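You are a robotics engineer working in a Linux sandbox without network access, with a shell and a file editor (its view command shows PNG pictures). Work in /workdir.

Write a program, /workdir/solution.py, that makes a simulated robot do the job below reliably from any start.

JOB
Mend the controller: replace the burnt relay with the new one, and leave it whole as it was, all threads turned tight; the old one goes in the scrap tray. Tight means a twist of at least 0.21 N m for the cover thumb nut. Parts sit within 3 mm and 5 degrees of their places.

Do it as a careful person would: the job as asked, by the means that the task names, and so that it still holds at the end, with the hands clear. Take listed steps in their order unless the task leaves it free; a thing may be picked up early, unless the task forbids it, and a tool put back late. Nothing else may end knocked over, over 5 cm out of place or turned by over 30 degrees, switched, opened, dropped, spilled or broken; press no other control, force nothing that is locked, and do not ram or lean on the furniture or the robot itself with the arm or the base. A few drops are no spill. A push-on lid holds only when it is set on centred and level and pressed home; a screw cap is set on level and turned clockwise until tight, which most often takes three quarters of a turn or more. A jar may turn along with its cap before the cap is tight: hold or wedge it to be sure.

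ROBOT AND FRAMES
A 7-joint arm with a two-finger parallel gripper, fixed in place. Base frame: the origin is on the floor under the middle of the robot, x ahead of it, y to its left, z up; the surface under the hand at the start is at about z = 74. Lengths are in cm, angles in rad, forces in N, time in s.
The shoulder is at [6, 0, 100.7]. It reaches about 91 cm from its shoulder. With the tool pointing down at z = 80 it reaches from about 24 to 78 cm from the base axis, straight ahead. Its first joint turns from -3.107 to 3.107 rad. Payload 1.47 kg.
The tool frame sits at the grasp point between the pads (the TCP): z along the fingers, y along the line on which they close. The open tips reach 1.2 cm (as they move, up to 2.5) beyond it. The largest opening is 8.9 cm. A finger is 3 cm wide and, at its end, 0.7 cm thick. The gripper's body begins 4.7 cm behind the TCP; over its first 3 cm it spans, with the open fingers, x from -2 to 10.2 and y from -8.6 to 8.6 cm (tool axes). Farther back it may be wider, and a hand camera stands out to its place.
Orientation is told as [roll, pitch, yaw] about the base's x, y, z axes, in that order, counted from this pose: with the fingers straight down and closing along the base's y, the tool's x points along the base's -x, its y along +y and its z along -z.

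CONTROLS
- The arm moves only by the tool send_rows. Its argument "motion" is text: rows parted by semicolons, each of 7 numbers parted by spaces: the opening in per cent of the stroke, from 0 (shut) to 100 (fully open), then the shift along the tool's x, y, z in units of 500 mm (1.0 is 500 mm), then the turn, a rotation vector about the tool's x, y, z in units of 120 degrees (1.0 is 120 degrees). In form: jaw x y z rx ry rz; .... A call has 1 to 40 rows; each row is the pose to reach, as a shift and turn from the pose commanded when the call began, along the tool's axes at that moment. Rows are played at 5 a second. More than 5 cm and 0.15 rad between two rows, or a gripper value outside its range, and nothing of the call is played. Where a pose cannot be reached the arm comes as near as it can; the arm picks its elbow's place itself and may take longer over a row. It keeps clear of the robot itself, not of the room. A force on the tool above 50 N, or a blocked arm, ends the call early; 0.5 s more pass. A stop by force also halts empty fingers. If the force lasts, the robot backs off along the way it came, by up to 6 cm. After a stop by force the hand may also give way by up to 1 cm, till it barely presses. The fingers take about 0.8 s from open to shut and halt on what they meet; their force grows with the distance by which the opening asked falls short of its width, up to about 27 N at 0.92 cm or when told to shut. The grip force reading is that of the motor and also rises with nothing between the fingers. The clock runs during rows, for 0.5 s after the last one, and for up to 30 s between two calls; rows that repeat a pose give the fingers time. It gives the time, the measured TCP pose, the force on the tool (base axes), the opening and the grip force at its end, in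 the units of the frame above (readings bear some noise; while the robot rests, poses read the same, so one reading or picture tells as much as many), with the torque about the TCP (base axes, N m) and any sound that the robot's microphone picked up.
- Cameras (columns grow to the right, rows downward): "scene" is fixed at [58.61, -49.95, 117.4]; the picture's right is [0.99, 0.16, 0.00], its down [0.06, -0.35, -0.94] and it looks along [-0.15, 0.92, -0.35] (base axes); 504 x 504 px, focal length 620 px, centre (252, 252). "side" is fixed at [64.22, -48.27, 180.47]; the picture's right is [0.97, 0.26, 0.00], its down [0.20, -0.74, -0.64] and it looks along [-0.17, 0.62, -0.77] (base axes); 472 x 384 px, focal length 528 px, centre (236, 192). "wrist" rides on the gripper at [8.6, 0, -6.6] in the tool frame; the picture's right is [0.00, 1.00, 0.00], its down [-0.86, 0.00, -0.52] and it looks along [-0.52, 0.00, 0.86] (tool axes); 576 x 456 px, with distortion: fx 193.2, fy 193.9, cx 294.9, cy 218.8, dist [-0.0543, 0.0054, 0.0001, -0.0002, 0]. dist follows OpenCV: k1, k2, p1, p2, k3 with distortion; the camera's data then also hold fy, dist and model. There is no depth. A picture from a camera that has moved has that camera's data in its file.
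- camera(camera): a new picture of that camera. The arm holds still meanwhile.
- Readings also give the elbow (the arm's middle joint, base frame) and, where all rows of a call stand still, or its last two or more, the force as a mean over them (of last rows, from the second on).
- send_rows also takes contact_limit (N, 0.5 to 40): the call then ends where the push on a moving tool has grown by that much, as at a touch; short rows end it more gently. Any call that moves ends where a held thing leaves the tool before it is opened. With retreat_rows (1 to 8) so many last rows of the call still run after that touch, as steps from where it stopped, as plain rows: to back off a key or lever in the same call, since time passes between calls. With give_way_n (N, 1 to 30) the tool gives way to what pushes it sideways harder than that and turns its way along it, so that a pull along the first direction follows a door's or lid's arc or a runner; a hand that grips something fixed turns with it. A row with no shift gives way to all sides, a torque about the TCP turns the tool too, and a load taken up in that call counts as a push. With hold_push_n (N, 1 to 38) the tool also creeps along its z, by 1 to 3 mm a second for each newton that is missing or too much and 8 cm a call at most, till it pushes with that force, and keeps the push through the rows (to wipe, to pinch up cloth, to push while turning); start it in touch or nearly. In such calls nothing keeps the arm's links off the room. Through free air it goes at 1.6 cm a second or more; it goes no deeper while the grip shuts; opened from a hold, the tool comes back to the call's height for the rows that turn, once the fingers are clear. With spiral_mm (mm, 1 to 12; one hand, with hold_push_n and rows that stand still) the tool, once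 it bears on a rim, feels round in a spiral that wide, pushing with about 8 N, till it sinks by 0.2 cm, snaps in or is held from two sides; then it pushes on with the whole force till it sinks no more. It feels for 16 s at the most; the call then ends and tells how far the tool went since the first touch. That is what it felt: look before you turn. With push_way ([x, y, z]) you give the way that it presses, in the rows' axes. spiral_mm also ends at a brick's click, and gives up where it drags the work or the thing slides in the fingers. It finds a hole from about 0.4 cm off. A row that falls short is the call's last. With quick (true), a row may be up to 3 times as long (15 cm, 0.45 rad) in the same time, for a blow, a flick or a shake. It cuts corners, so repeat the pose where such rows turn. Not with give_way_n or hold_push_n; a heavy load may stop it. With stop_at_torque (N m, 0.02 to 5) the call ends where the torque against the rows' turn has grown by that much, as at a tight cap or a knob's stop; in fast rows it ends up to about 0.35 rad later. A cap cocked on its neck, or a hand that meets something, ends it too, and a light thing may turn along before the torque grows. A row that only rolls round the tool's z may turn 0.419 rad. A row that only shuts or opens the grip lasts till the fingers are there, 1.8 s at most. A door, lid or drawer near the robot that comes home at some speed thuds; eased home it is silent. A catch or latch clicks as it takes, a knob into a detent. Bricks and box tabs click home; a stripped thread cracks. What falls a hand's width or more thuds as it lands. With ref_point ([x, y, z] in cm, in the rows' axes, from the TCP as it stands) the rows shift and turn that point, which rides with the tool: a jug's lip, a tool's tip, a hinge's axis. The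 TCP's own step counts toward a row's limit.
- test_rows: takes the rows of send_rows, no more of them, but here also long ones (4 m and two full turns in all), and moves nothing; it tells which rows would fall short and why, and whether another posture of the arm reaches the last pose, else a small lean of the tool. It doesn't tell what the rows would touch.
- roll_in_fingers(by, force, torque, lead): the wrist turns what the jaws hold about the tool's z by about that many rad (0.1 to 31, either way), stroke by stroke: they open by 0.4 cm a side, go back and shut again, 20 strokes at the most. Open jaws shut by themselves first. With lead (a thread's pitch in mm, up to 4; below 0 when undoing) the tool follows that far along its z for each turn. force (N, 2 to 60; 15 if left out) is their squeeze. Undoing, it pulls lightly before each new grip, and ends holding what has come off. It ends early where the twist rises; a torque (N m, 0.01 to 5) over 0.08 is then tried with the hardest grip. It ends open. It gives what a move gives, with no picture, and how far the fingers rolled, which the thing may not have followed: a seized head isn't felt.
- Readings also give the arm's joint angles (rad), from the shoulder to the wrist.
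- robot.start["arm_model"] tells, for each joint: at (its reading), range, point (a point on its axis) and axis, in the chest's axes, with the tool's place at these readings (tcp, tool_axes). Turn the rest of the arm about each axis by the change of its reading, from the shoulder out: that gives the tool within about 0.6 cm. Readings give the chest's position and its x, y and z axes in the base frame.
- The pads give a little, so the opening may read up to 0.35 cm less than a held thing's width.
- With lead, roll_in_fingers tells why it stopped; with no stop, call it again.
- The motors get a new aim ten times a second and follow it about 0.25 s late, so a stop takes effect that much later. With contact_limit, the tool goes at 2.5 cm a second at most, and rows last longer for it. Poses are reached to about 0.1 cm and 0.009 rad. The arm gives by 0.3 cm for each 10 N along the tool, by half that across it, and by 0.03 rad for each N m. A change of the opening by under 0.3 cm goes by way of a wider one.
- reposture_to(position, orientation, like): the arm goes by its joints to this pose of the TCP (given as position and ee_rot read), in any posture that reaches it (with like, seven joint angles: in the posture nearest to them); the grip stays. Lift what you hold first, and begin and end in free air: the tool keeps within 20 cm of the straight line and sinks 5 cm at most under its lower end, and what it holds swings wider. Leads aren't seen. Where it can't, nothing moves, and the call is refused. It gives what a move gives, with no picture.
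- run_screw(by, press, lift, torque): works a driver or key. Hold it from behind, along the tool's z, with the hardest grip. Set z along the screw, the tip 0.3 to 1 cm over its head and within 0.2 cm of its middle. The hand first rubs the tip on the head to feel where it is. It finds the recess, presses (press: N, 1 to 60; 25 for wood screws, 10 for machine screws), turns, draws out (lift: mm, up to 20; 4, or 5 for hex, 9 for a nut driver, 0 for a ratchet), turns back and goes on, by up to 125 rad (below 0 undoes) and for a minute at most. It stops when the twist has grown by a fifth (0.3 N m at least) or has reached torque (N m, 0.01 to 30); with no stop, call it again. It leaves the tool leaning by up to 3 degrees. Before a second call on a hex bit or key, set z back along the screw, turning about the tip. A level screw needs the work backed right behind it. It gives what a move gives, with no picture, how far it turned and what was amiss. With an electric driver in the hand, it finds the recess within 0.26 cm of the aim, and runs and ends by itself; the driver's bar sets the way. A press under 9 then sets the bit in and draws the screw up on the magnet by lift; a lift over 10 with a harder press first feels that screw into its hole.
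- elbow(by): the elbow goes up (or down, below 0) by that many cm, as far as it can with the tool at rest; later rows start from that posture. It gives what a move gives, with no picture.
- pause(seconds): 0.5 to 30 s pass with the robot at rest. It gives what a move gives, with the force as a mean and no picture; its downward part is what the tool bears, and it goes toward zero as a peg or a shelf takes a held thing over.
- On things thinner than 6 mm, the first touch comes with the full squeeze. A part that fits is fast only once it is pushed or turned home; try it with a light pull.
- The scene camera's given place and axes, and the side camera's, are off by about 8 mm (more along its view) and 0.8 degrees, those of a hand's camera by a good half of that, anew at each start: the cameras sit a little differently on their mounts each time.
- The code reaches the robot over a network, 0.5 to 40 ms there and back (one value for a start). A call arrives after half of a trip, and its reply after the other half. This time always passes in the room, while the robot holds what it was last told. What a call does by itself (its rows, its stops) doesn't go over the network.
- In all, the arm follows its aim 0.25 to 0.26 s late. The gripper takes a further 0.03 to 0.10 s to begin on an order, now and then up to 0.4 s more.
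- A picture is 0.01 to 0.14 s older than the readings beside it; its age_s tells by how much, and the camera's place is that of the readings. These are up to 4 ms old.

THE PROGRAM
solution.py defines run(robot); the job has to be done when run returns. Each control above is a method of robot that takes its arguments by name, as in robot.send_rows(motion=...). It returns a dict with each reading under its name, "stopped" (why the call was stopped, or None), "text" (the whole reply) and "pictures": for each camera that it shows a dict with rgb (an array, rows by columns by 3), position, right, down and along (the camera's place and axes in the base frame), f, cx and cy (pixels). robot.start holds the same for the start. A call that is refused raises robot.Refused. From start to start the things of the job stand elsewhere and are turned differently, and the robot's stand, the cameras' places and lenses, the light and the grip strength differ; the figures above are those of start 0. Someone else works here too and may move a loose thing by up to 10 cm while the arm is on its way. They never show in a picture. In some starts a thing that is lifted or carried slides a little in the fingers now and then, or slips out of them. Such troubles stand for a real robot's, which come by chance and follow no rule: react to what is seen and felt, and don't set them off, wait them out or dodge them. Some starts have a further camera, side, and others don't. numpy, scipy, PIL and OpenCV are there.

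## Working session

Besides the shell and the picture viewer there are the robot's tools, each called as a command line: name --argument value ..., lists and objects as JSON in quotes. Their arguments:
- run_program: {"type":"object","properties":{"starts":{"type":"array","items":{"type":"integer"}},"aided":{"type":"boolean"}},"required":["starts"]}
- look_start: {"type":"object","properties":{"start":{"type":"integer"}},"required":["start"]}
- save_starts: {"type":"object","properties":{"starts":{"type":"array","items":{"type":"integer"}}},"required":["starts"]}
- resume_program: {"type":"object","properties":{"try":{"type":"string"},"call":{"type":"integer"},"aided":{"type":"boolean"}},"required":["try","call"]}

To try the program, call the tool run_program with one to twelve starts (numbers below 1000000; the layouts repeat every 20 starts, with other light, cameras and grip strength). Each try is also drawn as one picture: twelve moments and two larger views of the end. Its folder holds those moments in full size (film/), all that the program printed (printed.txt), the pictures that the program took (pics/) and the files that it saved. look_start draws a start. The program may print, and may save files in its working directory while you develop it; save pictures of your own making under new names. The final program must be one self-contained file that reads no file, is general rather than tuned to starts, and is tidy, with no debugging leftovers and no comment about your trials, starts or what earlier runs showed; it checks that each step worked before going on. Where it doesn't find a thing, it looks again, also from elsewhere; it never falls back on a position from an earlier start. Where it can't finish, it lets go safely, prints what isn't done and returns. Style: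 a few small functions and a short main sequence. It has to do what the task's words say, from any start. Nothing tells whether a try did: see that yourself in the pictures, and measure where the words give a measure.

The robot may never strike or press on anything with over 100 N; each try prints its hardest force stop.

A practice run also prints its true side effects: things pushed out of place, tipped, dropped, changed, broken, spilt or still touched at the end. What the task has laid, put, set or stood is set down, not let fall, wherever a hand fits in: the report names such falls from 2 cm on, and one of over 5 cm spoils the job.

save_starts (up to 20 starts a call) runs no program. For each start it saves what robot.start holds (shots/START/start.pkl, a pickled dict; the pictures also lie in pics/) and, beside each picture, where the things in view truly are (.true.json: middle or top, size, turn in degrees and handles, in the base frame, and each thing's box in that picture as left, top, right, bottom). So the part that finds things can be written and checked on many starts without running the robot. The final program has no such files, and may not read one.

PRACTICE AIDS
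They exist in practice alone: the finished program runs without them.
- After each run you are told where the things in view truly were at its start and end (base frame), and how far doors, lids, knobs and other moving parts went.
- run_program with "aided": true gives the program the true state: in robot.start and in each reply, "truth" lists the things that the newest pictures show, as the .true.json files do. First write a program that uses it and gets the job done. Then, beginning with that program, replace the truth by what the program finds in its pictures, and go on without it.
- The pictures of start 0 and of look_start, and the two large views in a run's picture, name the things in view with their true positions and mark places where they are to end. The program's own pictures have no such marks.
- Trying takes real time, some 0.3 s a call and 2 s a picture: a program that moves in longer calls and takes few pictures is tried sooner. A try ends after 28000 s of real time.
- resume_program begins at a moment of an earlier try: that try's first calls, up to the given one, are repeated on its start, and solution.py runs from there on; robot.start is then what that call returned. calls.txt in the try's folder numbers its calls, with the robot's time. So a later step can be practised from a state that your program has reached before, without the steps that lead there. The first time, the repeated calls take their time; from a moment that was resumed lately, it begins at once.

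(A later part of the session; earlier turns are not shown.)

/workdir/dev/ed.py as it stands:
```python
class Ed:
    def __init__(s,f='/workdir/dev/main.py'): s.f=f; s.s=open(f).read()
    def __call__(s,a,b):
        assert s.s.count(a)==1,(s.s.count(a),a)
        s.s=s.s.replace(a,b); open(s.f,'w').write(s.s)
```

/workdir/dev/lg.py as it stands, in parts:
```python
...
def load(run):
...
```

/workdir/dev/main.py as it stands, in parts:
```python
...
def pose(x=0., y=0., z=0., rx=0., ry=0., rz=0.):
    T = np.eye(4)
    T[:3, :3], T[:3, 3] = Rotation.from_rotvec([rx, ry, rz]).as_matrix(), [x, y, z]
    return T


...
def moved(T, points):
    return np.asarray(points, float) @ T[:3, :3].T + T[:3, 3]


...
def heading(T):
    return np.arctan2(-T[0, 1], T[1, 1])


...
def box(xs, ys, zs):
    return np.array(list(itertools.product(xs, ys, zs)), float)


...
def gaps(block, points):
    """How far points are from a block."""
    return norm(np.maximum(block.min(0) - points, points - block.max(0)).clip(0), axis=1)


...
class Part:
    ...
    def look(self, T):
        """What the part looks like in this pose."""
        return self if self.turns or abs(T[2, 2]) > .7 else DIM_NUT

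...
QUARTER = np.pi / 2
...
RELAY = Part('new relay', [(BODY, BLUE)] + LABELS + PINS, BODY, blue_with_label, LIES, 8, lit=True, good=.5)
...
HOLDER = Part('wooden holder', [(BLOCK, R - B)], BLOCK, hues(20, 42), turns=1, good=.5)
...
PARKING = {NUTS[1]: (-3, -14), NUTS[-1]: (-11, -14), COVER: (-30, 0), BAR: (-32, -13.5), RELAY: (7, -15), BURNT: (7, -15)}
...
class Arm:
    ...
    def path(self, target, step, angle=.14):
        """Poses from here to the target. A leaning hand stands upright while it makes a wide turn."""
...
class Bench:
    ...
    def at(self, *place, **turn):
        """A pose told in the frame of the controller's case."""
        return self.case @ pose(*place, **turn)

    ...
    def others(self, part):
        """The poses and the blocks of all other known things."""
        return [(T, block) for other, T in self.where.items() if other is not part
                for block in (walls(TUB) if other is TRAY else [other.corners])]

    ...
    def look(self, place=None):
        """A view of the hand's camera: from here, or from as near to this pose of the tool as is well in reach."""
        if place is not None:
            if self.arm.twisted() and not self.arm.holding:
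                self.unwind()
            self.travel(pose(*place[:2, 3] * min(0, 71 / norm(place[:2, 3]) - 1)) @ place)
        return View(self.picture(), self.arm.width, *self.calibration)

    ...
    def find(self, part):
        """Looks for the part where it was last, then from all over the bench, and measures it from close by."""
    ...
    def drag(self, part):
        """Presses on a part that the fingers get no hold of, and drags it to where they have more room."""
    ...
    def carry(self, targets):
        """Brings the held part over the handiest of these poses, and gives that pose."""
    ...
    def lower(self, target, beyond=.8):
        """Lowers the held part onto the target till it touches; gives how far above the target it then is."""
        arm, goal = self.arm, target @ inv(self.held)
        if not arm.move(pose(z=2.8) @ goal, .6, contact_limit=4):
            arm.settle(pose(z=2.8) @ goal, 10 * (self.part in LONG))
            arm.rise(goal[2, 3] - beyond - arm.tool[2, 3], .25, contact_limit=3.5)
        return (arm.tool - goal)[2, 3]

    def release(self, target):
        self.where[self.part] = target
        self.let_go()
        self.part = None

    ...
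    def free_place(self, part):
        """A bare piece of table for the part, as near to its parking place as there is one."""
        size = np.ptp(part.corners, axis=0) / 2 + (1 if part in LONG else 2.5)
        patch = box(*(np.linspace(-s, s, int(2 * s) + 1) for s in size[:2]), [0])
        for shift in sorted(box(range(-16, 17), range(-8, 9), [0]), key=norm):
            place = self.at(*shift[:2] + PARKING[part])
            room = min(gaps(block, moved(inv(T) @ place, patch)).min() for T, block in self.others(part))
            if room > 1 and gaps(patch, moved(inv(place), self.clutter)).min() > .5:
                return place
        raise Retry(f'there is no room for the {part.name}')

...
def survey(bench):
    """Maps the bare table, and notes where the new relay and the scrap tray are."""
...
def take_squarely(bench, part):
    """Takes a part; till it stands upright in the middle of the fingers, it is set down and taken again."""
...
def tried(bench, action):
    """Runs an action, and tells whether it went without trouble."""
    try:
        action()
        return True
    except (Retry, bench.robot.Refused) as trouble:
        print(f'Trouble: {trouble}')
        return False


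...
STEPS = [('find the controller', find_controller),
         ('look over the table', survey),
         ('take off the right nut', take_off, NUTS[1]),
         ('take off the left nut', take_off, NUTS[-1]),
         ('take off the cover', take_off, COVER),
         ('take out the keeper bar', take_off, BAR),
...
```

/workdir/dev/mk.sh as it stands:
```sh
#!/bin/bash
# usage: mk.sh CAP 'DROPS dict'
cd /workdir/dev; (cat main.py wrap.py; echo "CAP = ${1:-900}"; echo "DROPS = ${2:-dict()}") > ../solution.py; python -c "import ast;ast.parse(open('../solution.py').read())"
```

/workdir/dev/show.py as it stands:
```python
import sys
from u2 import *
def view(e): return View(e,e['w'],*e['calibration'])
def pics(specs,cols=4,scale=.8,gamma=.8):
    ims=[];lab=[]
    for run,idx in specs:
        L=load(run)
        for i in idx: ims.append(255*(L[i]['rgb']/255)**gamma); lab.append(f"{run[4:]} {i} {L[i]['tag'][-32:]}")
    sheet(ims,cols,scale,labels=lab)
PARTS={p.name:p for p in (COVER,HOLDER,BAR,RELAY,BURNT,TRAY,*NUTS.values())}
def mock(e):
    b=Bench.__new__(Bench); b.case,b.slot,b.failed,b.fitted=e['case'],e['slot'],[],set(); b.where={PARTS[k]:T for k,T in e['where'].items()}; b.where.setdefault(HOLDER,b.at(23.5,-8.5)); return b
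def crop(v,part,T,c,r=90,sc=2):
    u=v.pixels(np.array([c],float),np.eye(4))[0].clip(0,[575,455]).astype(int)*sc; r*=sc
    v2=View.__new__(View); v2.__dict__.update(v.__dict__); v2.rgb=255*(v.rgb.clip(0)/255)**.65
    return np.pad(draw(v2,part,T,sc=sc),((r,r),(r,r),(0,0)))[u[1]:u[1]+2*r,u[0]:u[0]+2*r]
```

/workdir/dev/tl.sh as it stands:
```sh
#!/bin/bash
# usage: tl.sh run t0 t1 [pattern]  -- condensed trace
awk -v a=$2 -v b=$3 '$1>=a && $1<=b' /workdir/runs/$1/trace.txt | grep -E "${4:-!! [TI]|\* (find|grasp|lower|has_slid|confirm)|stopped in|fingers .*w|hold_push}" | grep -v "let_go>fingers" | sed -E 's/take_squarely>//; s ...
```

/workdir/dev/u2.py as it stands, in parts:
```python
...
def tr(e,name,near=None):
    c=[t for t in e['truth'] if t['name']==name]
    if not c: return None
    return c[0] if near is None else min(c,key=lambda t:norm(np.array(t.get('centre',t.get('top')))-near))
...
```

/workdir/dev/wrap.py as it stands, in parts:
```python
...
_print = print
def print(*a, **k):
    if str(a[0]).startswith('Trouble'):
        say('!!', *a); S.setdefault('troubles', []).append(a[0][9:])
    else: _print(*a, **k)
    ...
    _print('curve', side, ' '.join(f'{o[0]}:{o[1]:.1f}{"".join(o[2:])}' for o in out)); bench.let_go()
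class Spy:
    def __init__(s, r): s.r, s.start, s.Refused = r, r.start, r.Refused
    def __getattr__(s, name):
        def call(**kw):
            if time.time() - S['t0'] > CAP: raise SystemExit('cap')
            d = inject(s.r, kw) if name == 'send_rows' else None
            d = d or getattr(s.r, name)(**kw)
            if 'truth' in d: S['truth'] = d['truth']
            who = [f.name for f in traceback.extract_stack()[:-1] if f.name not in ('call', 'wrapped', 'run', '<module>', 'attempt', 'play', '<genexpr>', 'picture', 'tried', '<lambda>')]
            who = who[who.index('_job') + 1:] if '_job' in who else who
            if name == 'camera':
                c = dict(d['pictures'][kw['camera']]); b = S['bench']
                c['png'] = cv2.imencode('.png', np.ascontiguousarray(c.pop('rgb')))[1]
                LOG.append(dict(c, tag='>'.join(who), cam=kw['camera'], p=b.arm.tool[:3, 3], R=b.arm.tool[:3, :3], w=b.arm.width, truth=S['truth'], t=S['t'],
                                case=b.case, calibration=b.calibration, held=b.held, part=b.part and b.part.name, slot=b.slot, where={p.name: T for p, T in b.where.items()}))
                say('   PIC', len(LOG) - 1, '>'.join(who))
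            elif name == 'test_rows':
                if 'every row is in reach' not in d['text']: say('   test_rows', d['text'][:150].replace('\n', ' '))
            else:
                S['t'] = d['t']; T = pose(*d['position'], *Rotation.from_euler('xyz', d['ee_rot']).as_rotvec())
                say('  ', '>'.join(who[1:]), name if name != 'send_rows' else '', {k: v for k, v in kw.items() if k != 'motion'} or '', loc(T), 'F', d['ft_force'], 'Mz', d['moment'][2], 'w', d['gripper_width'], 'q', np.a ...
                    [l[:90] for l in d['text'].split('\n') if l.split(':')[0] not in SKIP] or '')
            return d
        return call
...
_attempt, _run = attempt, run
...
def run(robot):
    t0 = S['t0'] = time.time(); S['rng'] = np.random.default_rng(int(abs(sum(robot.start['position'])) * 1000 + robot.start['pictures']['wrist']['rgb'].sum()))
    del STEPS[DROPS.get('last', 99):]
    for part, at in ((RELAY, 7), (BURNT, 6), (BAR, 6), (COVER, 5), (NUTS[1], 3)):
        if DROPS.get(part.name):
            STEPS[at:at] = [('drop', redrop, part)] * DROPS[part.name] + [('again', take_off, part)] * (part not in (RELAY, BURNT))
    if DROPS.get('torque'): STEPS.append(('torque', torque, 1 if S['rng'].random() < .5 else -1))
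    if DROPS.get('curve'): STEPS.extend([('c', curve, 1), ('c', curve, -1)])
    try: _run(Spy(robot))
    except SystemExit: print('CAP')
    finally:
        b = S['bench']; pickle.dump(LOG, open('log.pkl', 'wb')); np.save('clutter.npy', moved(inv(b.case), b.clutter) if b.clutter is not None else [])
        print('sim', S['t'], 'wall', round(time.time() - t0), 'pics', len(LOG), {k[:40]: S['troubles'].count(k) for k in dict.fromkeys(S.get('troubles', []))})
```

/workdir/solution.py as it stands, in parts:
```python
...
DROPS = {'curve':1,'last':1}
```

View /tmp/m.png

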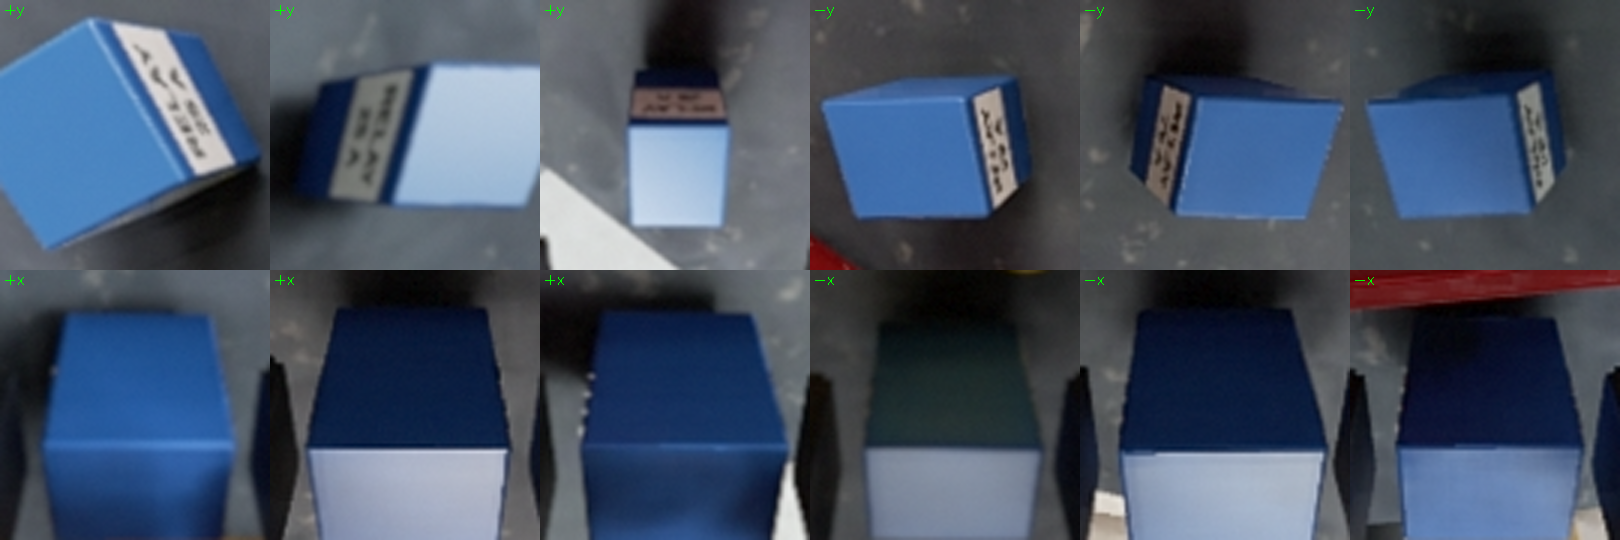

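```bash
cd /workdir/runs; for f in 02[1-4]*/trace.txt; do n=$(grep -c "drag.*hold_push" $f); [ $n -gt 0 ] && echo $f drags $n lifts_after $(awk '/drag.*hold_push/{d=1} d&&/>lift>/{n++} END{print n+0}' $f) $(tail -2 ${f%trace.txt}printed.txt | cut -c1-80 | tr '\n' ' '); done; echo; grep -h "Trouble" 02[2-4]*/trace.txt | sed 's/.*Trouble: //' | cut -c1-60 | sort | uniq -c | sort -rn; cd ../dev; ./tl.sh 024_start72 0 1000 "Trouble|=====  *[a-z]|left the" | cut -c1-120
```

```text
021_start29/trace.txt drags 6 lifts_after 0 Not done: drop; drop; put the burnt relay in the scrap tray; drop; drop; drop; p sim 1353.9 wall 2769 pics 101 {'something is in the way of the burnt rel': 12, '
021_start31/trace.txt drags 4 lifts_after 0 CAP sim 1360.6 wall 3015 pics 125 {'it slipped out of the fingers': 1, 'something is
021_start32/trace.txt drags 1 lifts_after 8 Not done: take out the keeper bar; drop; drop; drop; put the burnt relay in the sim 797.6 wall 1351 pics 78 {'it slipped out of the fingers': 1, 'the keeper bar
021_start33/trace.txt drags 6 lifts_after 2 CAP sim 1490.2 wall 3002 pics 135 {'the fingers missed the burnt relay': 1, 'somethi
021_start37/trace.txt drags 6 lifts_after 2 CAP sim 1614.4 wall 3000 pics 207 {'it slipped out of the fingers': 1, 'something is
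021_start40/trace.txt drags 6 lifts_after 0 Not done: drop; drop; put the burnt relay in the scrap tray; drop; drop; drop; p sim 1027.2 wall 1896 pics 72 {'something is in the way of the burnt rel': 14}
021_start42/trace.txt drags 5 lifts_after 2 Not done: drop; drop; put the burnt relay in the scrap tray; drop; drop; drop; p sim 1355.0 wall 2761 pics 99 {'it slipped out of the fingers': 3, 'something is
021_start43/trace.txt drags 6 lifts_after 1 CAP sim 1440.6 wall 3008 pics 145 {'it slipped out of the fingers': 1, 'something is
022_start52/trace.txt drags 1 lifts_after 2 CAP sim 2424.9 wall 3605 pics 322 {'the keeper bar is not to be seen': 4, 'something

     45 the new relay is not to be seen
     17 it slipped out of the fingers
     16 the keeper bar is not to be seen
     14 the right thumb nut is out of reach
     14 the keeper bar is out of reach
      9 something is in the way of the keeper bar
      4 the right thumb nut has moved
      4 the new relay has swung round in the fingers
      4 the new relay has moved
      4 something is in the way of the new relay
      2 the keeper bar has moved
      1 the pictures of the controller disagree
      1 the new relay does not go into its seat
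      1 the hand does not get there
      1 the fingers missed the new relay
      1 the controller is not to be seen
 0.0 ===== find_controller [] []
 23.5 ===== survey [] ERR [-0.06 0.06 0.01] yaw -0.04
 34.6 ===== take_off ['right thumb nut'] ERR [-0.06 0.06 0.01] yaw -0.04
 148.8 ===== take_off ['left thumb nut'] ERR [-0.06 0.07 0.01] yaw -0.02
 259.5 ===== take_off ['cover'] ERR [-0.06 0.07 0.01] yaw 0.02
 296.6 ===== take_off ['keeper bar'] ERR [-0.09 0.08 0.01] yaw -0.03
 341.6 ===== scrap [] ERR [-0.08 0.04 0.01] yaw -0.01
 384.2 carry>travel>rise>move [-0.11 -0.12 15.69 0.01 0. -3.14] w 0.01 ['stopped in row 6: the held thing left the tool;
 384.2 !! Trouble: it slipped out of the fingers
 476.0 ===== plug_in [] ERR [-0.08 0.05 0.01] yaw -0.00
 532.7 ===== put_back ['keeper bar', 6.3] ERR [-0.09 0.07 0.01] yaw 0.00
 565.1 seat>carry>travel>rise>move [-33.37 -13.6 12.13 0. 0. -0. ] w 0.0 ['stopped in row 6: the held thing left the too
 565.1 !! Trouble: it slipped out of the fingers
 630.3 ===== put_back ['cover', 7.4] ERR [0.03 0.04 0.01] yaw 0.05
 655.2 seat>carry>travel>rise>move [-30.03 0.06 13.77 0. 0.01 -0. ] w 0.0 ['stopped in row 7: the held thing left the to
 655.2 !! Trouble: it slipped out of the fingers
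 705.7 ===== screw_on [1] ERR [-0. 0.04 0.01] yaw 0.06
 827.3 ===== screw_on [-1] ERR [-0.13 -0.02 0.01] yaw 0.12
 951.9 ===== torque [-1] ERR [-0.14 -0. 0.01] yaw 0.15
```

```bash
cd /workdir/dev; export OMP_NUM_THREADS=1; cat > e.py <<'E'
from ed import Ed
sub=Ed()
sub('''        """A bare piece of table for the part, as near to its parking place as there is one."""''','''        """A bare piece of table in reach, as near as there is one to the part's parking place or else its mirror image."""''')
sub('''        for shift in sorted(box(range(-16, 17), range(-8, 9), [0]), key=norm):
            place = self.at(*shift[:2] + PARKING[part])
            room = min(gaps(block, moved(inv(T) @ place, patch)).min() for T, block in self.others(part))
            if room > 1 and gaps(patch, moved(inv(place), self.clutter)).min() > .5:
''','''        for side, shift in itertools.product((1, -1), sorted(box(range(-16, 17), range(-8, 9), [0]), key=norm)):
            place = self.at(*(shift[:2] + PARKING[part]) * [side, 1])
            room = min(gaps(block, moved(inv(T) @ place, patch)).min() for T, block in self.others(part))
            if room > 1 and 27 < norm(place[:2, 3]) < 73 and gaps(patch, moved(inv(place), self.clutter)).min() > .5:
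''')
sub("except (Retry, bench.robot.Refused) as trouble:","except (Retry, bench.robot.Refused, ValueError, cv2.error) as trouble:")
sub=Ed('wrap.py')
sub("class Spy:","""def to_holder(bench):
    H = bench.find(HOLDER); take_squarely(bench, RELAY)
    H = pose(*H[:3, 3], rz=heading(bench.case) + (heading(H) - heading(bench.case) + QUARTER / 2) % QUARTER - QUARTER / 2)
    target = bench.carry([H @ pose(z=.4, rz=t) for t in (0, np.pi)]); h = bench.lower(target); bench.release(target)
    del bench.where[RELAY], bench.where[HOLDER]; bench.look(); _print('in holder', round(h, 2), [(t['centre'], t['tilt']) for t in S['truth'] if t['name'] == 'relay'])
    survey(bench); _print('survey', RELAY in bench.where, HOLDER in bench.where)
class Spy:""")
sub("    try: _run(Spy(robot))","    if DROPS.get('holder'): STEPS.insert(2, ('h', to_holder))\n    try: _run(Spy(robot))")
sub("    t0 = S['t0'] = time.time();","    global DROPS\n    if isinstance(DROPS, list): DROPS = DROPS[int(robot.start['pictures']['wrist']['rgb'].sum()) % len(DROPS)]; _print(DROPS)\n    t0 = S['t0'] = time.time();")
E
python e.py; python - <<'E'
import sys; sys.path.insert(0,'.')
from show import *
import glob,os
for d in sorted(glob.glob('../runs/02[234]_*')):
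    try: L=load(os.path.basename(d))
    except Exception as x: continue
    c=L[-1]['case']; print(os.path.basename(d)[9:], [int(norm(moved(c,[*p,0])[:2])) for p in list(PARKING.values())[:5]], end='; ')
E
./mk.sh 2600 "[{'holder':1,'last':8},{'new relay':2,'last':8},{'burnt relay':1,'last':8}]"
```

```text
44 [44, 46, 66, 55, 44]; 45 [40, 41, 62, 52, 39]; 46 [50, 51, 71, 60, 49]; 47 [39, 40, 59, 49, 40]; 48 [41, 39, 56, 44, 44]; 49 [34, 35, 55, 45, 35]; 50 [39, 41, 62, 52, 39]; 51 [30, 32, 53, 45, 29]; 52 [40, 39, 57, 46, 41]; 53 [40, 39, 57, 46, 41]; 54 [34, 35, 55, 45, 35]; 55 [40, 43, 64, 55, 38]; 60 [44, 45, 64, 53, 45]; 61 [39, 40, 59, 49, 40]; 62 [40, 41, 62, 52, 39]; 63 [39, 40, 59, 49, 39]; 64 [45, 46, 66, 56, 44]; 65 [39, 41, 62, 52, 39]; 66 [49, 51, 71, 60, 49]; 67 [39, 40, 59, 49, 40]; 68 [41, 39, 56, 44, 44]; 69 [34, 35, 55, 45, 35]; 70 [39, 41, 62, 52, 39]; 78 [45, 44, 62, 50, 46]; 71 [30, 32, 53, 44, 29]; 72 [40, 39, 57, 46, 41]; 73 [40, 39, 57, 46, 41]; 74 [34, 35, 55, 44, 35]; 75 [40, 43, 64, 55, 38]; 76 [34, 35, 55, 44, 35]; 77 [35, 36, 57, 48, 34]; 79 [45, 44, 62, 50, 46]; 80 [44, 45, 64, 53, 45]; 81 [39, 40, 59, 49, 40]; 82 [39, 41, 62, 52, 39]; 98 [45, 44, 62, 50, 46]; 
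```

run_program --starts '[83,84,85,86,87,88,89,90,91,92,93,94]' --aided true

```text
start 83: the program ran to its end; ended at 522 s after 317 calls; force stops 0; side effects: none; picture: runs/026_start83/film.png
truly, at the start (base frame, cm): controller cover middle [37.2, 38.9, 82.7], turned -45.0 degrees; relay middle [46.8, 8.6, 76.5], turned 54.0 degrees; cover thumb nut middle [29.6, 46.5, 82.4], turned -45.0 degrees; cover thumb nut middle [44.8, 31.3, 82.4], turned -45.0 degrees; scrap tray top [59.1, 25.5, 74.4], turned -45.0 degrees; kiln controller middle [37.2, 38.9, 78.2], turned -45.0 degrees; spares holder middle [47.8, 16.3, 75.1], turned -45.0 degrees; leaflet middle [48.9, 59.1, 87.3], turned -53.0 degrees; scrap tray middle [59.1, 25.5, 75.5], turned -45.0 degrees
truly, at the end (base frame, cm): keeper bar middle [5.0, 52.1, 74.4], turned -45.0 degrees; controller cover middle [15.9, 60.1, 75.3], turned -45.0 degrees; relay middle [32.8, 43.3, 77.8], turned -45.0 degrees; relay middle [37.1, 38.9, 77.8], turned -45.0 degrees; relay middle [41.6, 34.5, 77.8], turned -45.0 degrees; cover thumb nut middle [19.4, 36.7, 74.7], turned -119.0 degrees; cover thumb nut middle [25.3, 31.1, 74.7], turned 51.0 degrees; burnt relay middle [59.0, 25.3, 76.9], turned 0.0 degrees; scrap tray top [59.1, 25.5, 74.4], turned -45.0 degrees; kiln controller middle [37.2, 38.9, 78.2], turned -45.0 degrees; leaflet middle [48.9, 59.1, 87.3], turned -53.0 degrees; spares holder middle [47.8, 16.3, 75.1], turned -45.0 degrees; scrap tray middle [59.1, 25.5, 75.5], turned -45.0 degrees
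{'holder': 1, 'last': 8}
in holder 0.21 [([47.9, 16.2, 77.1], 0)]
survey True True
The controller is mended.
sim 521.5 wall 776 pics 56 {}

start 84: the program ran to its end; ended at 542 s after 327 calls; force stops 0; side effects: none; picture: runs/026_start84/film.png
truly, at the start (base frame, cm): controller cover middle [40.7, 42.4, 82.7], turned -45.0 degrees; relay middle [41.7, 19.7, 76.5], turned 162.0 degrees; cover thumb nut middle [33.1, 50.1, 82.4], turned -45.0 degrees; cover thumb nut middle [48.4, 34.8, 82.4], turned -45.0 degrees; scrap tray top [62.6, 29.0, 74.4], turned -45.0 degrees; kiln controller middle [40.7, 42.4, 78.2], turned -45.0 degrees; spares holder middle [51.3, 19.8, 75.1], turned -45.0 degrees
truly, at the end (base frame, cm): keeper bar middle [8.5, 55.6, 74.4], turned -45.0 degrees; controller cover middle [19.5, 63.7, 75.3], turned -45.0 degrees; relay middle [36.3, 46.8, 77.8], turned -45.0 degrees; relay middle [40.7, 42.5, 77.8], turned 135.0 degrees; relay middle [45.1, 38.0, 77.8], turned -45.0 degrees; cover thumb nut middle [23.1, 40.4, 74.7], turned -132.0 degrees; cover thumb nut middle [28.8, 34.7, 74.7], turned -85.0 degrees; burnt relay middle [62.7, 29.3, 76.9], turned 0.0 degrees; scrap tray top [62.7, 29.0, 74.4], turned -45.0 degrees; kiln controller middle [40.7, 42.4, 78.2], turned -45.0 degrees; leaflet middle [66.2, 58.1, 87.3], turned -47.0 degrees; spares holder middle [51.3, 19.8, 75.1], turned -45.0 degrees; scrap tray middle [62.7, 29.0, 75.5], turned -45.0 degrees
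{'holder': 1, 'last': 8}
in holder 0.2 [([51.4, 19.9, 77.1], 0)]
survey True True
The controller is mended.
sim 542.0 wall 802 pics 57 {}

start 85: the program ran to its end; ended at 1334 s after 633 calls; force stops 0; side effects: none; picture: runs/026_start85/film.png
truly, at the start (base frame, cm): controller cover middle [37.2, 38.9, 82.7], turned -45.0 degrees; relay middle [56.3, 8.5, 76.5], turned -8.0 degrees; cover thumb nut middle [29.6, 46.5, 82.4], turned -45.0 degrees; cover thumb nut middle [44.8, 31.3, 82.4], turned -45.0 degrees; scrap tray top [59.1, 25.5, 74.4], turned -45.0 degrees; kiln controller middle [37.2, 38.9, 78.2], turned -45.0 degrees
truly, at the end (base frame, cm): keeper bar middle [4.9, 51.9, 74.4], turned -45.0 degrees; controller cover middle [15.9, 60.1, 75.3], turned -45.0 degrees; relay middle [35.5, 41.2, 77.8], turned -49.0 degrees; relay middle [56.3, 8.5, 76.5], turned -8.0 degrees; relay middle [43.6, 31.8, 77.8], turned -49.0 degrees; cover thumb nut middle [19.5, 36.8, 74.7], turned 1.0 degrees; cover thumb nut middle [25.2, 31.1, 74.7], turned 30.0 degrees; burnt relay middle [49.6, 30.6, 76.4], turned -54.0 degrees; scrap tray top [59.1, 25.5, 74.4], turned -45.0 degrees; kiln controller middle [39.5, 36.5, 78.2], turned -49.0 degrees; scrap tray middle [59.1, 25.5, 75.5], turned -45.0 degrees; spares holder middle [47.8, 16.3, 75.1], turned -45.0 degrees; leaflet middle [60.0, 48.3, 87.3], turned -46.0 degrees
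{'burnt relay': 1, 'last': 8}
FAILED scrap [] 1334
Not done: put the burnt relay in the scrap tray; plug in the new relay
sim 1334.3 wall 1891 pics 142 {'something is in the way of the burnt rel': 13, 'the fingers missed the burnt relay': 1}

start 86: the program ran to its end; ended at 1775 s after 754 calls; force stops 0; side effects: none; picture: runs/026_start86/film.png
truly, at the start (base frame, cm): controller cover middle [44.3, 46.0, 82.7], turned -45.0 degrees; relay middle [64.2, 21.2, 76.5], turned -70.0 degrees; cover thumb nut middle [36.6, 53.6, 82.4], turned -45.0 degrees; cover thumb nut middle [51.9, 38.3, 82.4], turned -45.0 degrees; scrap tray top [66.2, 32.5, 74.4], turned -45.0 degrees; kiln controller middle [44.3, 46.0, 78.2], turned -45.0 degrees; spares holder middle [54.9, 23.3, 75.1], turned -45.0 degrees; scrap tray middle [66.2, 32.5, 75.5], turned -45.0 degrees
truly, at the end (base frame, cm): 
{'burnt relay': 1, 'last': 8}
CAP
sim 1770.4 wall 2601 pics 230 {'stopped in row 2: the held thing left th': 1, 'the fingers missed the burnt relay': 4, 'the burnt relay is not to be seen': 4}

start 87: the program ran to its end; ended at 708 s after 434 calls; force stops 0; side effects: none; picture: runs/026_start87/film.png
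truly, at the start (base frame, cm): controller cover middle [40.7, 35.4, 82.7], turned -45.0 degrees; relay middle [36.2, 20.2, 76.5], turned 132.0 degrees; cover thumb nut middle [33.1, 43.0, 82.4], turned -45.0 degrees; cover thumb nut middle [48.4, 27.7, 82.4], turned -45.0 degrees; scrap tray top [62.6, 21.9, 74.4], turned -45.0 degrees; kiln controller middle [40.7, 35.4, 78.2], turned -45.0 degrees; spares holder middle [51.3, 12.7, 75.1], turned -45.0 degrees; leaflet middle [48.3, 61.3, 87.3], turned -40.0 degrees; scrap tray middle [62.6, 21.9, 75.5], turned -45.0 degrees
truly, at the end (base frame, cm): keeper bar middle [8.4, 48.4, 74.4], turned -45.0 degrees; controller cover middle [19.5, 56.6, 75.3], turned -45.0 degrees; relay middle [36.3, 39.7, 77.8], turned -45.0 degrees; relay middle [40.8, 35.3, 77.8], turned -45.0 degrees; relay middle [45.1, 31.0, 77.8], turned -45.0 degrees; cover thumb nut middle [23.1, 33.3, 74.7], turned 16.0 degrees; cover thumb nut middle [28.7, 27.6, 74.7], turned 50.0 degrees; burnt relay middle [62.6, 21.9, 76.9], turned 0.0 degrees; scrap tray top [62.7, 21.9, 74.4], turned -45.0 degrees; kiln controller middle [40.7, 35.3, 78.2], turned -45.0 degrees; leaflet middle [48.3, 61.3, 87.3], turned -40.0 degrees; spares holder middle [51.3, 12.7, 75.1], turned -45.0 degrees; scrap tray middle [62.7, 21.9, 75.5], turned -45.0 degrees
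{'new relay': 2, 'last': 8}
The controller is mended.
sim 708.5 wall 997 pics 72 {}

start 88: the program ran to its end; ended at 716 s after 415 calls; force stops 0; side effects: none; picture: runs/026_start88/film.png
truly, at the start (base frame, cm): controller cover middle [47.8, 28.3, 82.7], turned -45.0 degrees; relay middle [41.0, 14.0, 76.5], turned -137.0 degrees; cover thumb nut middle [40.2, 35.9, 82.4], turned -45.0 degrees; cover thumb nut middle [55.4, 20.6, 82.4], turned -45.0 degrees; scrap tray top [69.7, 14.8, 74.4], turned -45.0 degrees; kiln controller middle [47.8, 28.3, 78.2], turned -45.0 degrees; spares holder middle [58.4, 5.7, 75.1], turned -45.0 degrees
truly, at the end (base frame, cm): keeper bar middle [15.6, 41.5, 74.4], turned -45.0 degrees; controller cover middle [26.6, 49.5, 75.3], turned -45.0 degrees; relay middle [43.4, 32.7, 77.8], turned -45.0 degrees; relay middle [47.8, 28.3, 77.8], turned 135.0 degrees; relay middle [52.2, 23.9, 77.8], turned -45.0 degrees; cover thumb nut middle [30.1, 26.1, 74.7], turned 18.0 degrees; cover thumb nut middle [35.8, 20.6, 74.7], turned 35.0 degrees; burnt relay middle [69.7, 14.9, 76.9], turned -135.0 degrees; scrap tray top [69.7, 14.8, 74.4], turned -45.0 degrees; kiln controller middle [47.8, 28.3, 78.2], turned -45.0 degrees; leaflet middle [62.3, 51.2, 87.3], turned -47.0 degrees; spares holder middle [58.4, 5.7, 75.1], turned -45.0 degrees; scrap tray middle [69.7, 14.8, 75.5], turned -45.0 degrees
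{'new relay': 2, 'last': 8}
The controller is mended.
sim 716.4 wall 1027 pics 67 {}

start 89: the program ran to its end; ended at 547 s after 310 calls; force stops 0; side effects: none; picture: runs/026_start89/film.png
truly, at the start (base frame, cm): controller cover middle [37.2, 31.8, 82.7], turned -45.0 degrees; relay middle [32.3, 15.4, 76.5], turned 47.0 degrees; cover thumb nut middle [29.6, 39.5, 82.4], turned -45.0 degrees; cover thumb nut middle [44.8, 24.2, 82.4], turned -45.0 degrees; scrap tray top [59.1, 18.4, 74.4], turned -45.0 degrees; spares holder middle [47.8, 9.2, 75.1], turned -45.0 degrees; scrap tray middle [59.1, 18.4, 75.5], turned -45.0 degrees; kiln controller middle [37.2, 31.8, 78.2], turned -45.0 degrees
truly, at the end (base frame, cm): keeper bar middle [5.1, 44.9, 74.4], turned -45.0 degrees; controller cover middle [16.1, 53.1, 75.3], turned -45.0 degrees; relay middle [32.8, 36.2, 77.8], turned -45.0 degrees; relay middle [37.2, 31.9, 77.8], turned -45.0 degrees; relay middle [41.6, 27.4, 77.8], turned -45.0 degrees; cover thumb nut middle [19.6, 29.7, 74.7], turned 65.0 degrees; cover thumb nut middle [25.2, 24.0, 74.7], turned 147.0 degrees; burnt relay middle [59.2, 18.4, 76.9], turned -135.0 degrees; scrap tray top [59.1, 18.4, 74.4], turned -45.0 degrees; kiln controller middle [37.2, 31.8, 78.2], turned -45.0 degrees; leaflet middle [53.0, 48.8, 87.3], turned -44.0 degrees; spares holder middle [47.8, 9.2, 75.1], turned -45.0 degrees; scrap tray middle [59.1, 18.4, 75.5], turned -45.0 degrees
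{'holder': 1, 'last': 8}
in holder 0.19 [([47.8, 9.1, 77.1], 0)]
survey True True
The controller is mended.
sim 547.1 wall 779 pics 55 {}

start 90: the program ran to its end; ended at 770 s after 470 calls; force stops 0; side effects: none; picture: runs/026_start90/film.png
truly, at the start (base frame, cm): controller cover middle [37.2, 38.9, 82.7], turned -45.0 degrees; relay middle [62.6, 13.5, 76.5], turned -92.0 degrees; cover thumb nut middle [29.6, 46.5, 82.4], turned -45.0 degrees; cover thumb nut middle [44.8, 31.3, 82.4], turned -45.0 degrees; scrap tray top [59.1, 25.5, 74.4], turned -45.0 degrees; kiln controller middle [37.2, 38.9, 78.2], turned -45.0 degrees
truly, at the end (base frame, cm): keeper bar middle [5.2, 52.1, 74.4], turned -45.0 degrees; controller cover middle [16.1, 60.1, 75.3], turned -45.0 degrees; relay middle [31.4, 41.8, 77.8], turned -44.0 degrees; relay middle [36.0, 37.5, 77.8], turned 136.0 degrees; relay middle [40.4, 33.2, 77.8], turned -44.0 degrees; cover thumb nut middle [19.6, 36.9, 74.7], turned -22.0 degrees; cover thumb nut middle [25.2, 31.1, 74.7], turned 52.0 degrees; burnt relay middle [59.1, 25.5, 76.9], turned 0.0 degrees; scrap tray top [59.1, 25.5, 74.4], turned -45.0 degrees; kiln controller middle [35.9, 37.5, 78.2], turned -44.0 degrees; leaflet middle [52.2, 59.1, 87.3], turned -50.0 degrees; spares holder middle [47.8, 16.3, 75.1], turned -45.0 degrees; scrap tray middle [59.1, 25.5, 75.5], turned -45.0 degrees
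{'new relay': 2, 'last': 8}
The controller is mended.
sim 769.9 wall 1057 pics 78 {'it slipped out of the fingers': 1}

start 91: the program ran to its end; ended at 530 s after 314 calls; force stops 0; side effects: none; picture: runs/026_start91/film.png
truly, at the start (base frame, cm): controller cover middle [43.8, 1.2, 82.7], turned -90.0 degrees; relay middle [30.1, -30.6, 76.5], turned 180.0 degrees; cover thumb nut middle [43.8, 12.0, 82.4], turned -90.0 degrees; cover thumb nut middle [43.8, -9.6, 82.4], turned -90.0 degrees; scrap tray top [46.7, -21.9, 74.4], turned -110.0 degrees; scrap tray middle [46.7, -21.9, 75.5], turned -110.0 degrees; spares holder middle [35.3, -22.3, 75.1], turned -90.0 degrees; kiln controller middle [43.8, 1.2, 78.2], turned -90.0 degrees
truly, at the end (base frame, cm): keeper bar middle [30.2, 33.2, 74.4], turned -90.0 degrees; controller cover middle [43.6, 31.1, 75.3], turned -90.0 degrees; relay middle [43.7, 7.4, 77.8], turned -90.0 degrees; relay middle [43.8, 1.3, 77.8], turned 90.0 degrees; relay middle [43.8, -5.0, 77.8], turned -90.0 degrees; cover thumb nut middle [29.8, 12.2, 74.7], turned 40.0 degrees; cover thumb nut middle [29.7, 4.3, 74.7], turned 92.0 degrees; burnt relay middle [46.7, -22.0, 76.9], turned 160.0 degrees; scrap tray top [46.7, -21.9, 74.4], turned -110.0 degrees; kiln controller middle [43.8, 1.2, 78.2], turned -90.0 degrees; leaflet middle [68.6, 8.9, 87.3], turned -98.0 degrees; scrap tray middle [46.7, -21.9, 75.5], turned -110.0 degrees; spares holder middle [35.3, -22.3, 75.1], turned -90.0 degrees
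{'holder': 1, 'last': 8}
in holder 0.2 [([35.3, -22.4, 77.1], 0)]
survey True True
The controller is mended.
sim 530.3 wall 795 pics 55 {}

start 92: the program ran to its end; ended at 842 s after 500 calls; force stops 0; side effects: none; picture: runs/026_start92/film.png
truly, at the start (base frame, cm): controller cover middle [44.3, 31.8, 82.7], turned -45.0 degrees; relay middle [42.2, 14.3, 76.5], turned -142.0 degrees; cover thumb nut middle [36.6, 39.5, 82.4], turned -45.0 degrees; cover thumb nut middle [51.9, 24.2, 82.4], turned -45.0 degrees; scrap tray top [66.2, 18.4, 74.4], turned -45.0 degrees; spares holder middle [54.9, 9.2, 75.1], turned -45.0 degrees
truly, at the end (base frame, cm): keeper bar middle [12.1, 44.9, 74.4], turned -45.0 degrees; controller cover middle [22.9, 52.9, 75.3], turned -45.0 degrees; relay middle [39.9, 36.2, 77.8], turned -45.0 degrees; relay middle [44.3, 31.8, 77.8], turned 135.0 degrees; relay middle [48.7, 27.4, 77.8], turned -45.0 degrees; cover thumb nut middle [26.6, 29.7, 74.7], turned 157.0 degrees; cover thumb nut middle [32.2, 24.0, 74.7], turned 12.0 degrees; burnt relay middle [66.2, 18.4, 76.9], turned -135.0 degrees; scrap tray top [66.2, 18.4, 74.4], turned -45.0 degrees; kiln controller middle [44.3, 31.8, 78.2], turned -45.0 degrees; leaflet middle [65.4, 43.7, 87.3], turned -48.0 degrees; spares holder middle [54.9, 9.2, 75.1], turned -45.0 degrees; scrap tray middle [66.2, 18.4, 75.5], turned -45.0 degrees
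{'new relay': 2, 'last': 8}
The controller is mended.
sim 841.8 wall 1190 pics 86 {'the fingers missed the new relay': 1, 'the new relay has swung round in the fin': 3}

start 93: the program ran to its end; ended at 1345 s after 959 calls; force stops 0; side effects: kc relay1 is still touched; picture: runs/026_start93/film.png
truly, at the start (base frame, cm): controller cover middle [44.3, 31.8, 82.7], turned -45.0 degrees; relay middle [42.7, 13.0, 76.5], turned -113.0 degrees; cover thumb nut middle [36.6, 39.5, 82.4], turned -45.0 degrees; cover thumb nut middle [51.9, 24.2, 82.4], turned -45.0 degrees; scrap tray top [62.6, 18.7, 74.4], turned -107.0 degrees; kiln controller middle [44.3, 31.8, 78.2], turned -45.0 degrees
truly, at the end (base frame, cm): keeper bar middle [12.1, 44.9, 74.4], turned -45.0 degrees; controller cover middle [23.0, 53.1, 75.3], turned -45.0 degrees; relay middle [39.9, 36.2, 77.8], turned -45.0 degrees; relay middle [11.1, 5.3, 15.4], turned 58.0 degrees; relay middle [48.7, 27.4, 77.8], turned -45.0 degrees; cover thumb nut middle [26.5, 29.7, 74.7], turned 23.0 degrees; cover thumb nut middle [32.3, 24.0, 74.7], turned -171.0 degrees; burnt relay middle [62.7, 18.8, 76.9], turned -17.0 degrees; scrap tray top [62.6, 18.7, 74.4], turned -107.0 degrees; kiln controller middle [44.3, 31.8, 78.2], turned -45.0 degrees; leaflet middle [57.9, 55.6, 87.3], turned -54.0 degrees
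{'new relay': 2, 'last': 8}
FAILED redrop ['new relay'] 1345
Not done: drop; plug in the new relay
sim 1345.4 wall 1897 pics 339 {'the new relay is not to be seen': 14}

start 94: the program ran to its end; ended at 522 s after 305 calls; force stops 0; side effects: none; picture: runs/026_start94/film.png
truly, at the start (base frame, cm): controller cover middle [37.2, 31.8, 82.7], turned -45.0 degrees; relay middle [40.0, 6.8, 76.5], turned -179.0 degrees; cover thumb nut middle [29.6, 39.5, 82.4], turned -45.0 degrees; cover thumb nut middle [44.8, 24.2, 82.4], turned -45.0 degrees; scrap tray top [59.1, 18.4, 74.4], turned -45.0 degrees; spares holder middle [47.8, 9.2, 75.1], turned -45.0 degrees; scrap tray middle [59.1, 18.4, 75.5], turned -45.0 degrees; kiln controller middle [37.2, 31.8, 78.2], turned -45.0 degrees
truly, at the end (base frame, cm): keeper bar middle [5.0, 44.9, 74.4], turned -45.0 degrees; controller cover middle [16.0, 53.0, 75.3], turned -45.0 degrees; relay middle [32.8, 36.2, 77.8], turned -45.0 degrees; relay middle [37.2, 31.8, 77.8], turned 135.0 degrees; relay middle [41.6, 27.4, 77.8], turned -45.0 degrees; cover thumb nut middle [19.5, 29.7, 74.7], turned 68.0 degrees; cover thumb nut middle [25.2, 24.0, 74.7], turned 57.0 degrees; burnt relay middle [59.7, 18.5, 76.9], turned 0.0 degrees; scrap tray top [59.1, 18.4, 74.4], turned -45.0 degrees; kiln controller middle [37.2, 31.8, 78.2], turned -45.0 degrees; leaflet middle [49.3, 53.7, 87.3], turned -57.0 degrees; spares holder middle [47.8, 9.2, 75.1], turned -45.0 degrees; scrap tray middle [59.1, 18.4, 75.5], turned -45.0 degrees
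{'burnt relay': 1, 'last': 8}
The controller is mended.
sim 522.4 wall 796 pics 48 {}
```

```bash
cd /workdir/dev; export OMP_NUM_THREADS=1; python drops.py $(cd ../runs; ls -d 026_*); ./tl.sh 026_start86 370 1000 | cut -c1-140 | head -60; cat > a.py <<'E'
from show import *
for run in ('026_start86','026_start85'):
    L=load(run); last=None
    for i,e in enumerate(L):
        t=tr(e,'burnt relay')
        if t:
            p=moved(inv(e['case']),t['centre'])
            if last is None or norm(p-last)>.5: print(run,i,round(e['t']),p.round(1),t['tilt'],e['tag'][-30:])
            last=p
E
python a.py
```

```text
85 burnt relay [ 7  2 16] -> (array([10.4,  3.7,  3.2]), 35) FAIL 14 964 [29]
86 burnt relay [11  3 16] -> (array([17.3, 11.5,  2.5]), 180) ? 9 9999 [29]
87 new relay [ 0  0 14] -> (array([-2.9, -3.3,  4. ]), 147) ok 0 53 [43]
87 new relay [ 1 -5 17] -> (array([-3.1, -3.8,  3.4]), 90) ok 0 52 [49]
88 new relay [ 0  0 11] -> (array([0. , 0. , 4.6]), 1) ok 0 42 [43]
88 new relay [ 4 -6 16] -> (array([ 2.9, -4.6,  3.6]), 90) ok 0 52 [47]
90 new relay [ 4 -8 16] -> (array([-2.7, -6.1,  3.8]), 90) ok 0 73 [52]
90 new relay [ 1 -2 14] -> (array([-6.2, -2.1,  3.7]), 0) ok 0 57 [60]
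92 new relay [ 0  0 16] -> (array([-0.2,  1.9,  4.9]), 90) ok 0 45 [45]
92 new relay [ 3 -6 14] -> (array([ 2.3, -4.4,  3.3]), 104) ok 1 126 [49]
93 new relay [ 4 -9 16] -> (array([ -4.7, -42.2, -58.6]), 90) FAIL 14 871 [45]
94 burnt relay [ 0  0 14] -> (array([-0. ,  0. ,  4.6]), 2) ok 0 45 [28]
 373.8 grasp>fingers [-0.03 -0.02 6.46 -0. 0. -0. ] w 3.4 
 373.8 * grasp burnt held [ 0.03 0. -5.16 -0. -0. -0. ] 
 376.0 !! TAKEN burnt
 384.4 !! INJECTED DROP burnt [11.31 2.75 15.94]
 400.3 * find scrap tray [25.54 6.08 0. 0. 0. 3.08] ERR [-0.02 -0.01 0. ] yaw -0.6 tilt 0/None 
 428.2 * find burnt [17.4 10.9 0. 0. 0. -0.43] ERR [ 0.11 -0.64 0. ] yaw 5.3 tilt 0/180 
 437.7 grasp>fingers [17.41 9.25 6.09 -0. -0. 1.57] w 0.01 ['stopped in row 2: the held thing left the tool; the commanded pose is now the m
 437.7 !! grasp stopped in row 2: the held thing left the tool; the commanded pose is now the measured one
 437.7 !! Trouble: stopped in row 2: the held thing left the tool; the commanded pose is now the measured one
 451.3 * find scrap tray [25.6 6.08 -0. 0. 0. -0.06] ERR [ 0.04 -0.01 -0. ] yaw -0.4 tilt 0/None 
 457.2 * find burnt [18.23 12.78 1.11 -0.21 -0.82 2.92] ERR [ 0.41 -1.58 0.72] yaw 34.1 tilt 32/180 
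 479.2 grasp>fingers [17.72 9.47 7.02 -0.03 -0.86 2.95] w 0.01 
 479.2 !! Trouble: the fingers missed the burnt
 492.4 * find scrap tray [25.58 6.09 -0. 0. 0. -0.06] ERR [ 0.02 0. -0. ] yaw -0.3 tilt 0/None 
 737.6 !! Trouble: the burnt is not to be seen
 753.9 * find scrap tray [25.55 6.06 -0. 0. 0. -0.06] ERR [-0.02 -0.03 -0. ] yaw -0.6 tilt 0/None 
 953.9 !! Trouble: the burnt is not to be seen
 969.0 * find scrap tray [25.55 6.06 -0. 0. 0. -0.06] ERR [-0.01 -0.02 -0. ] yaw -0.7 tilt 0/None 
026_start86 20 304 [-0.  -0.   3.8] 0 _aside>put>carry>has_slid>look
026_start86 29 399 [17.3 11.5  2.5] 180 scrap>find>inspect>look
026_start86 36 450 [17.4 13.1  2.5] 180 scrap>find>inspect>look
026_start86 40 491 [16.9 12.9  2.5] 180 scrap>find>inspect>look
026_start85 23 298 [-0.   0.   3.8] 0 nd>measure_case>look_from>look
026_start85 30 387 [10.4  3.7  3.2] 35 scrap>find>inspect>look
026_start85 45 527 [10.4  4.6  2.4] 90 sp>find>inspect>look_from>look
026_start85 55 644 [10.9  3.2  2.4] 90 sp>find>inspect>look_from>look
026_start85 75 846 [12.7  3.   2.4] 90 sp>find>inspect>look_from>look
026_start85 100 1082 [14.6  2.9  2.4] 90 sp>find>inspect>look_from>look
```

```bash
cd /workdir/dev; export OMP_NUM_THREADS=1; cp main.py main_v7.py; awk 'length>130' main.py | wc -l; awk 'length>120' main.py | wc -l; python -m pyflakes main.py 2>&1 | head; python - <<'E'
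import ast
t=ast.parse(open('main.py').read())
L=[(n.end_lineno-n.lineno+1,n.name) for n in ast.walk(t) if isinstance(n,ast.FunctionDef)]
print(len(L),sorted(L)[::-1][:22])
names={n.id for n in ast.walk(t) if isinstance(n,ast.Name) and isinstance(n.ctx,ast.Load)}|{n.attr for n in ast.walk(t) if isinstance(n,ast.Attribute)}
print('unused',[n for _,n in L if n not in names],[n.id for n in ast.walk(t) if isinstance(n,ast.Name) and isinstance(n.ctx,ast.Store) and n.id not in names])
E
awk 'length>120{print FILENAME":"NR": "$0}' main.py | cut -c9-
```

```text
14
36
python3.13: No module named pyflakes
118 [(34, 'grasp'), (31, 'grips'), (30, 'fit'), (24, 'scrap'), (23, 'start_nut'), (22, 'outline'), (22, 'find_controller'), (21, 'find'), (20, 'plausible'), (19, 'screw_on'), (18, 'spot'), (18, 'has_slid'), (17, 'seat'), (16, 'drag'), (16, 'calibrate'), (16, '__init__'), (15, 'travel'), (15, 'plug_in'), (14, 'survey'), (14, 'detect'), (14, 'choose'), (12, 'unscrew')]
unused ['turned', 'run', '__init__', '__init__', '__init__'] ['_', '_', '_', '_', '_', '_', '_', '_', '_', '_', '_', '_', '_', '_', '_', '_', '_', '_', '_']
132:     return lambda view: cv2.morphologyEx(np.uint8((view.hue > low) & (view.hue < high)), cv2.MORPH_OPEN, np.ones((2, 2)))
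170: BURNT = Part('burnt relay', [(BODY, BROWN + .4 * R - .7 * G)] + PINS, BODY, lambda view: view.channels @ BROWN > 15, LIES[:3], 8, good=.42)
174: NUT = Part('nut', [BORE, (disc(1.32, 1.4), PALE)], box([-1.4, 1.4], [-1.4, 1.4], [0, 1.4]), dark_spots(17), turns=0, good=.42)
184: PARKING = {NUTS[1]: (-3, -14), NUTS[-1]: (-11, -14), COVER: (-30, 0), BAR: (-32, -13.5), RELAY: (7, -15), BURNT: (7, -15)}
205:     body, camera = box(np.linspace(-2.6, 2.6, 5), np.linspace(-5.2, 5.2, 9), [-4.4]), box([6.6, 8.5, 10.4], [-1.5, 0, 1.5], [-6.6, -10])
221:         self.focal, self.centre = np.array([picture['f'], picture.get('fy', picture['f'])]), np.array([picture['cx'], picture['cy']])
228:         brown *= cv2.dilate(self.rgb[..., 0], np.ones((5, 5))) < 2.2 * grey.mean()      # bare wood is much paler than the table
237:         finger = np.r_[box([-1.6, 1.6], [half + .25, half + 1], [tip]), box([-1.6, 1.6], [half + .25, half + 1.6], [tip - 4])]
286:         return (inside.sum() > (.4 if part.span > 10 else .55) * cv2.contourArea(hull)) * (cv2.mean(mask, inside)[0] - cv2.mean(mask, around)[0])
369:     size, borders = np.ptp(mark, axis=0).max(), cv2.findContours(view.mask(part), cv2.RETR_LIST, cv2.CHAIN_APPROX_NONE)[0]
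391:     found = best(((T, score - part.good) for T, score in fits if score > part.good and marked(T) > .3 and allowed(T)), 1)
430:         return '; '.join(' '.join(f'{x:.6f}' for x in [min(100, self.opening / .089), *row / scale]) for row in np.array(rows))
451:         stops = [np.r_[T[:3, 3], heading(self.tool) + by, numbers(inv(upright(T)) @ T)[3:]] for T, by in ((self.tool, 0), (target, turn))]
454:         legs = [np.linspace(a, b, int(max(norm((b - a)[:3]) / step, norm((b - a)[3:], 1) / angle)) + 2)[1:] for a, b in zip(stops, stops[1:])]
475:         return abs(self.turn_to(target)[1]) < 3.05 and 'every row is in reach' in self.robot.test_rows(motion=self.motion(rows))['text']
573:         swept = np.concatenate([moved(inv(self.case) @ pose(z=self.case[2, 3] - T[2, 3]) @ T, points) for T in arm.path(target, 2)])
591:             self.arm.note(self.robot.reposture_to(position=[x, y, z], orientation=[0, 0, wrap(like[0] + np.pi)], like=like))
597:         room = np.array(room + [gaps(block, moved(inv(T), points)).min() for T, block in self.others(part) + self.failed])
601:         """How cramped the hand is in this pose, with its fingers round the part; a wall in its sight line counts too."""
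603:         return self.crowding(moved(tool, hand_points(width + 1.6)), part) + any(behind(wall, eye, tip[None])[0] for wall in WALLS)
606:         """Of options (tool pose, width, cost), the one that leaves the hand the most room; in reach, if that is needed."""
611:             return self.cramped(tool, width, part) + extra + 2 * abs(outwards - .15) + .03 * (turn + wrist) + max(0, wrist - 2.6)
636:         across = [T[:3, 1]] if part in LONG else [*T[:3, :3].T] + [*self.case[:3, :2].T] * (not lean)   # or along a wall
650:                 yield grip(y, z / norm(z), *shift), shares @ size, oddness + 1.2 * sum(shift != shifts[0]) + 3 * abs(shift[0]) / size.max()
665:         if any(gaps(other.solid, [moved(inv(S) @ self.case, middle)])[0] < 1 for other, S in self.where.items() if other in rivals):
687:             askew, better = search(replace(part, rests=rests, turns=min(part.turns, 2)), np.arange(0, 8, 1.5), LOOSE, known)
697:             return [self.look_from(max(x - 4, -12) - 6 * (part in LONG), .6 * y, 13, 0), self.look_from(.9 * x, min(y + 5, 7), 13)]
726:         sightings = (self.spot(part, [self.look_from(x, y, 21, facing)], known) for facing in (-QUARTER, 0) for x, y in lookouts)
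769:         square = tilt(held[:3, abs(held[1, :3]).argmax()], [0, 1, 0]) * bool(part.turns)   # as the fingers have turned it
781:             cost = min(self.cramped(tool, width, part) + extra for tool, width, extra in self.grips(part, pose(*2.5 * way) @ T))
811:         fits = [refine(look, tool @ pose(x, 0, z, ry=turn) @ self.held, [view], slack, 1.5 if long else .6, tool) for x, z, turn in slides]
886:         """A bare piece of table in reach, as near as there is one to the part's parking place or else its mirror image."""
929:     for x, y, z, facing, lean in ((-8, -7, 20, -1, 0), (8, -7, 20, -1, 0), (5, 0, 17, 0, -.25), (4, -4, 24, 0, .2), (2, 0, 16, -2, .45)):
934:         case, score, correction = fit(part, case, views, np.array([1, 1, 1, 0, 0, .05]), reach, lens_slack=np.repeat([.5, .01], 3))
991:         tops = [view.colours(box([x - .8, x, x + .8], [-1, 0, 1], [RELAY_Z + 5]), bench.case)[0].mean(0) for x in SLOT_XS]
1117:         bench.where[bench.part], bench.part = pose(z=bench.case[2, 3] - moved(T, bench.part.corners)[:, 2].min()) @ T, None
```

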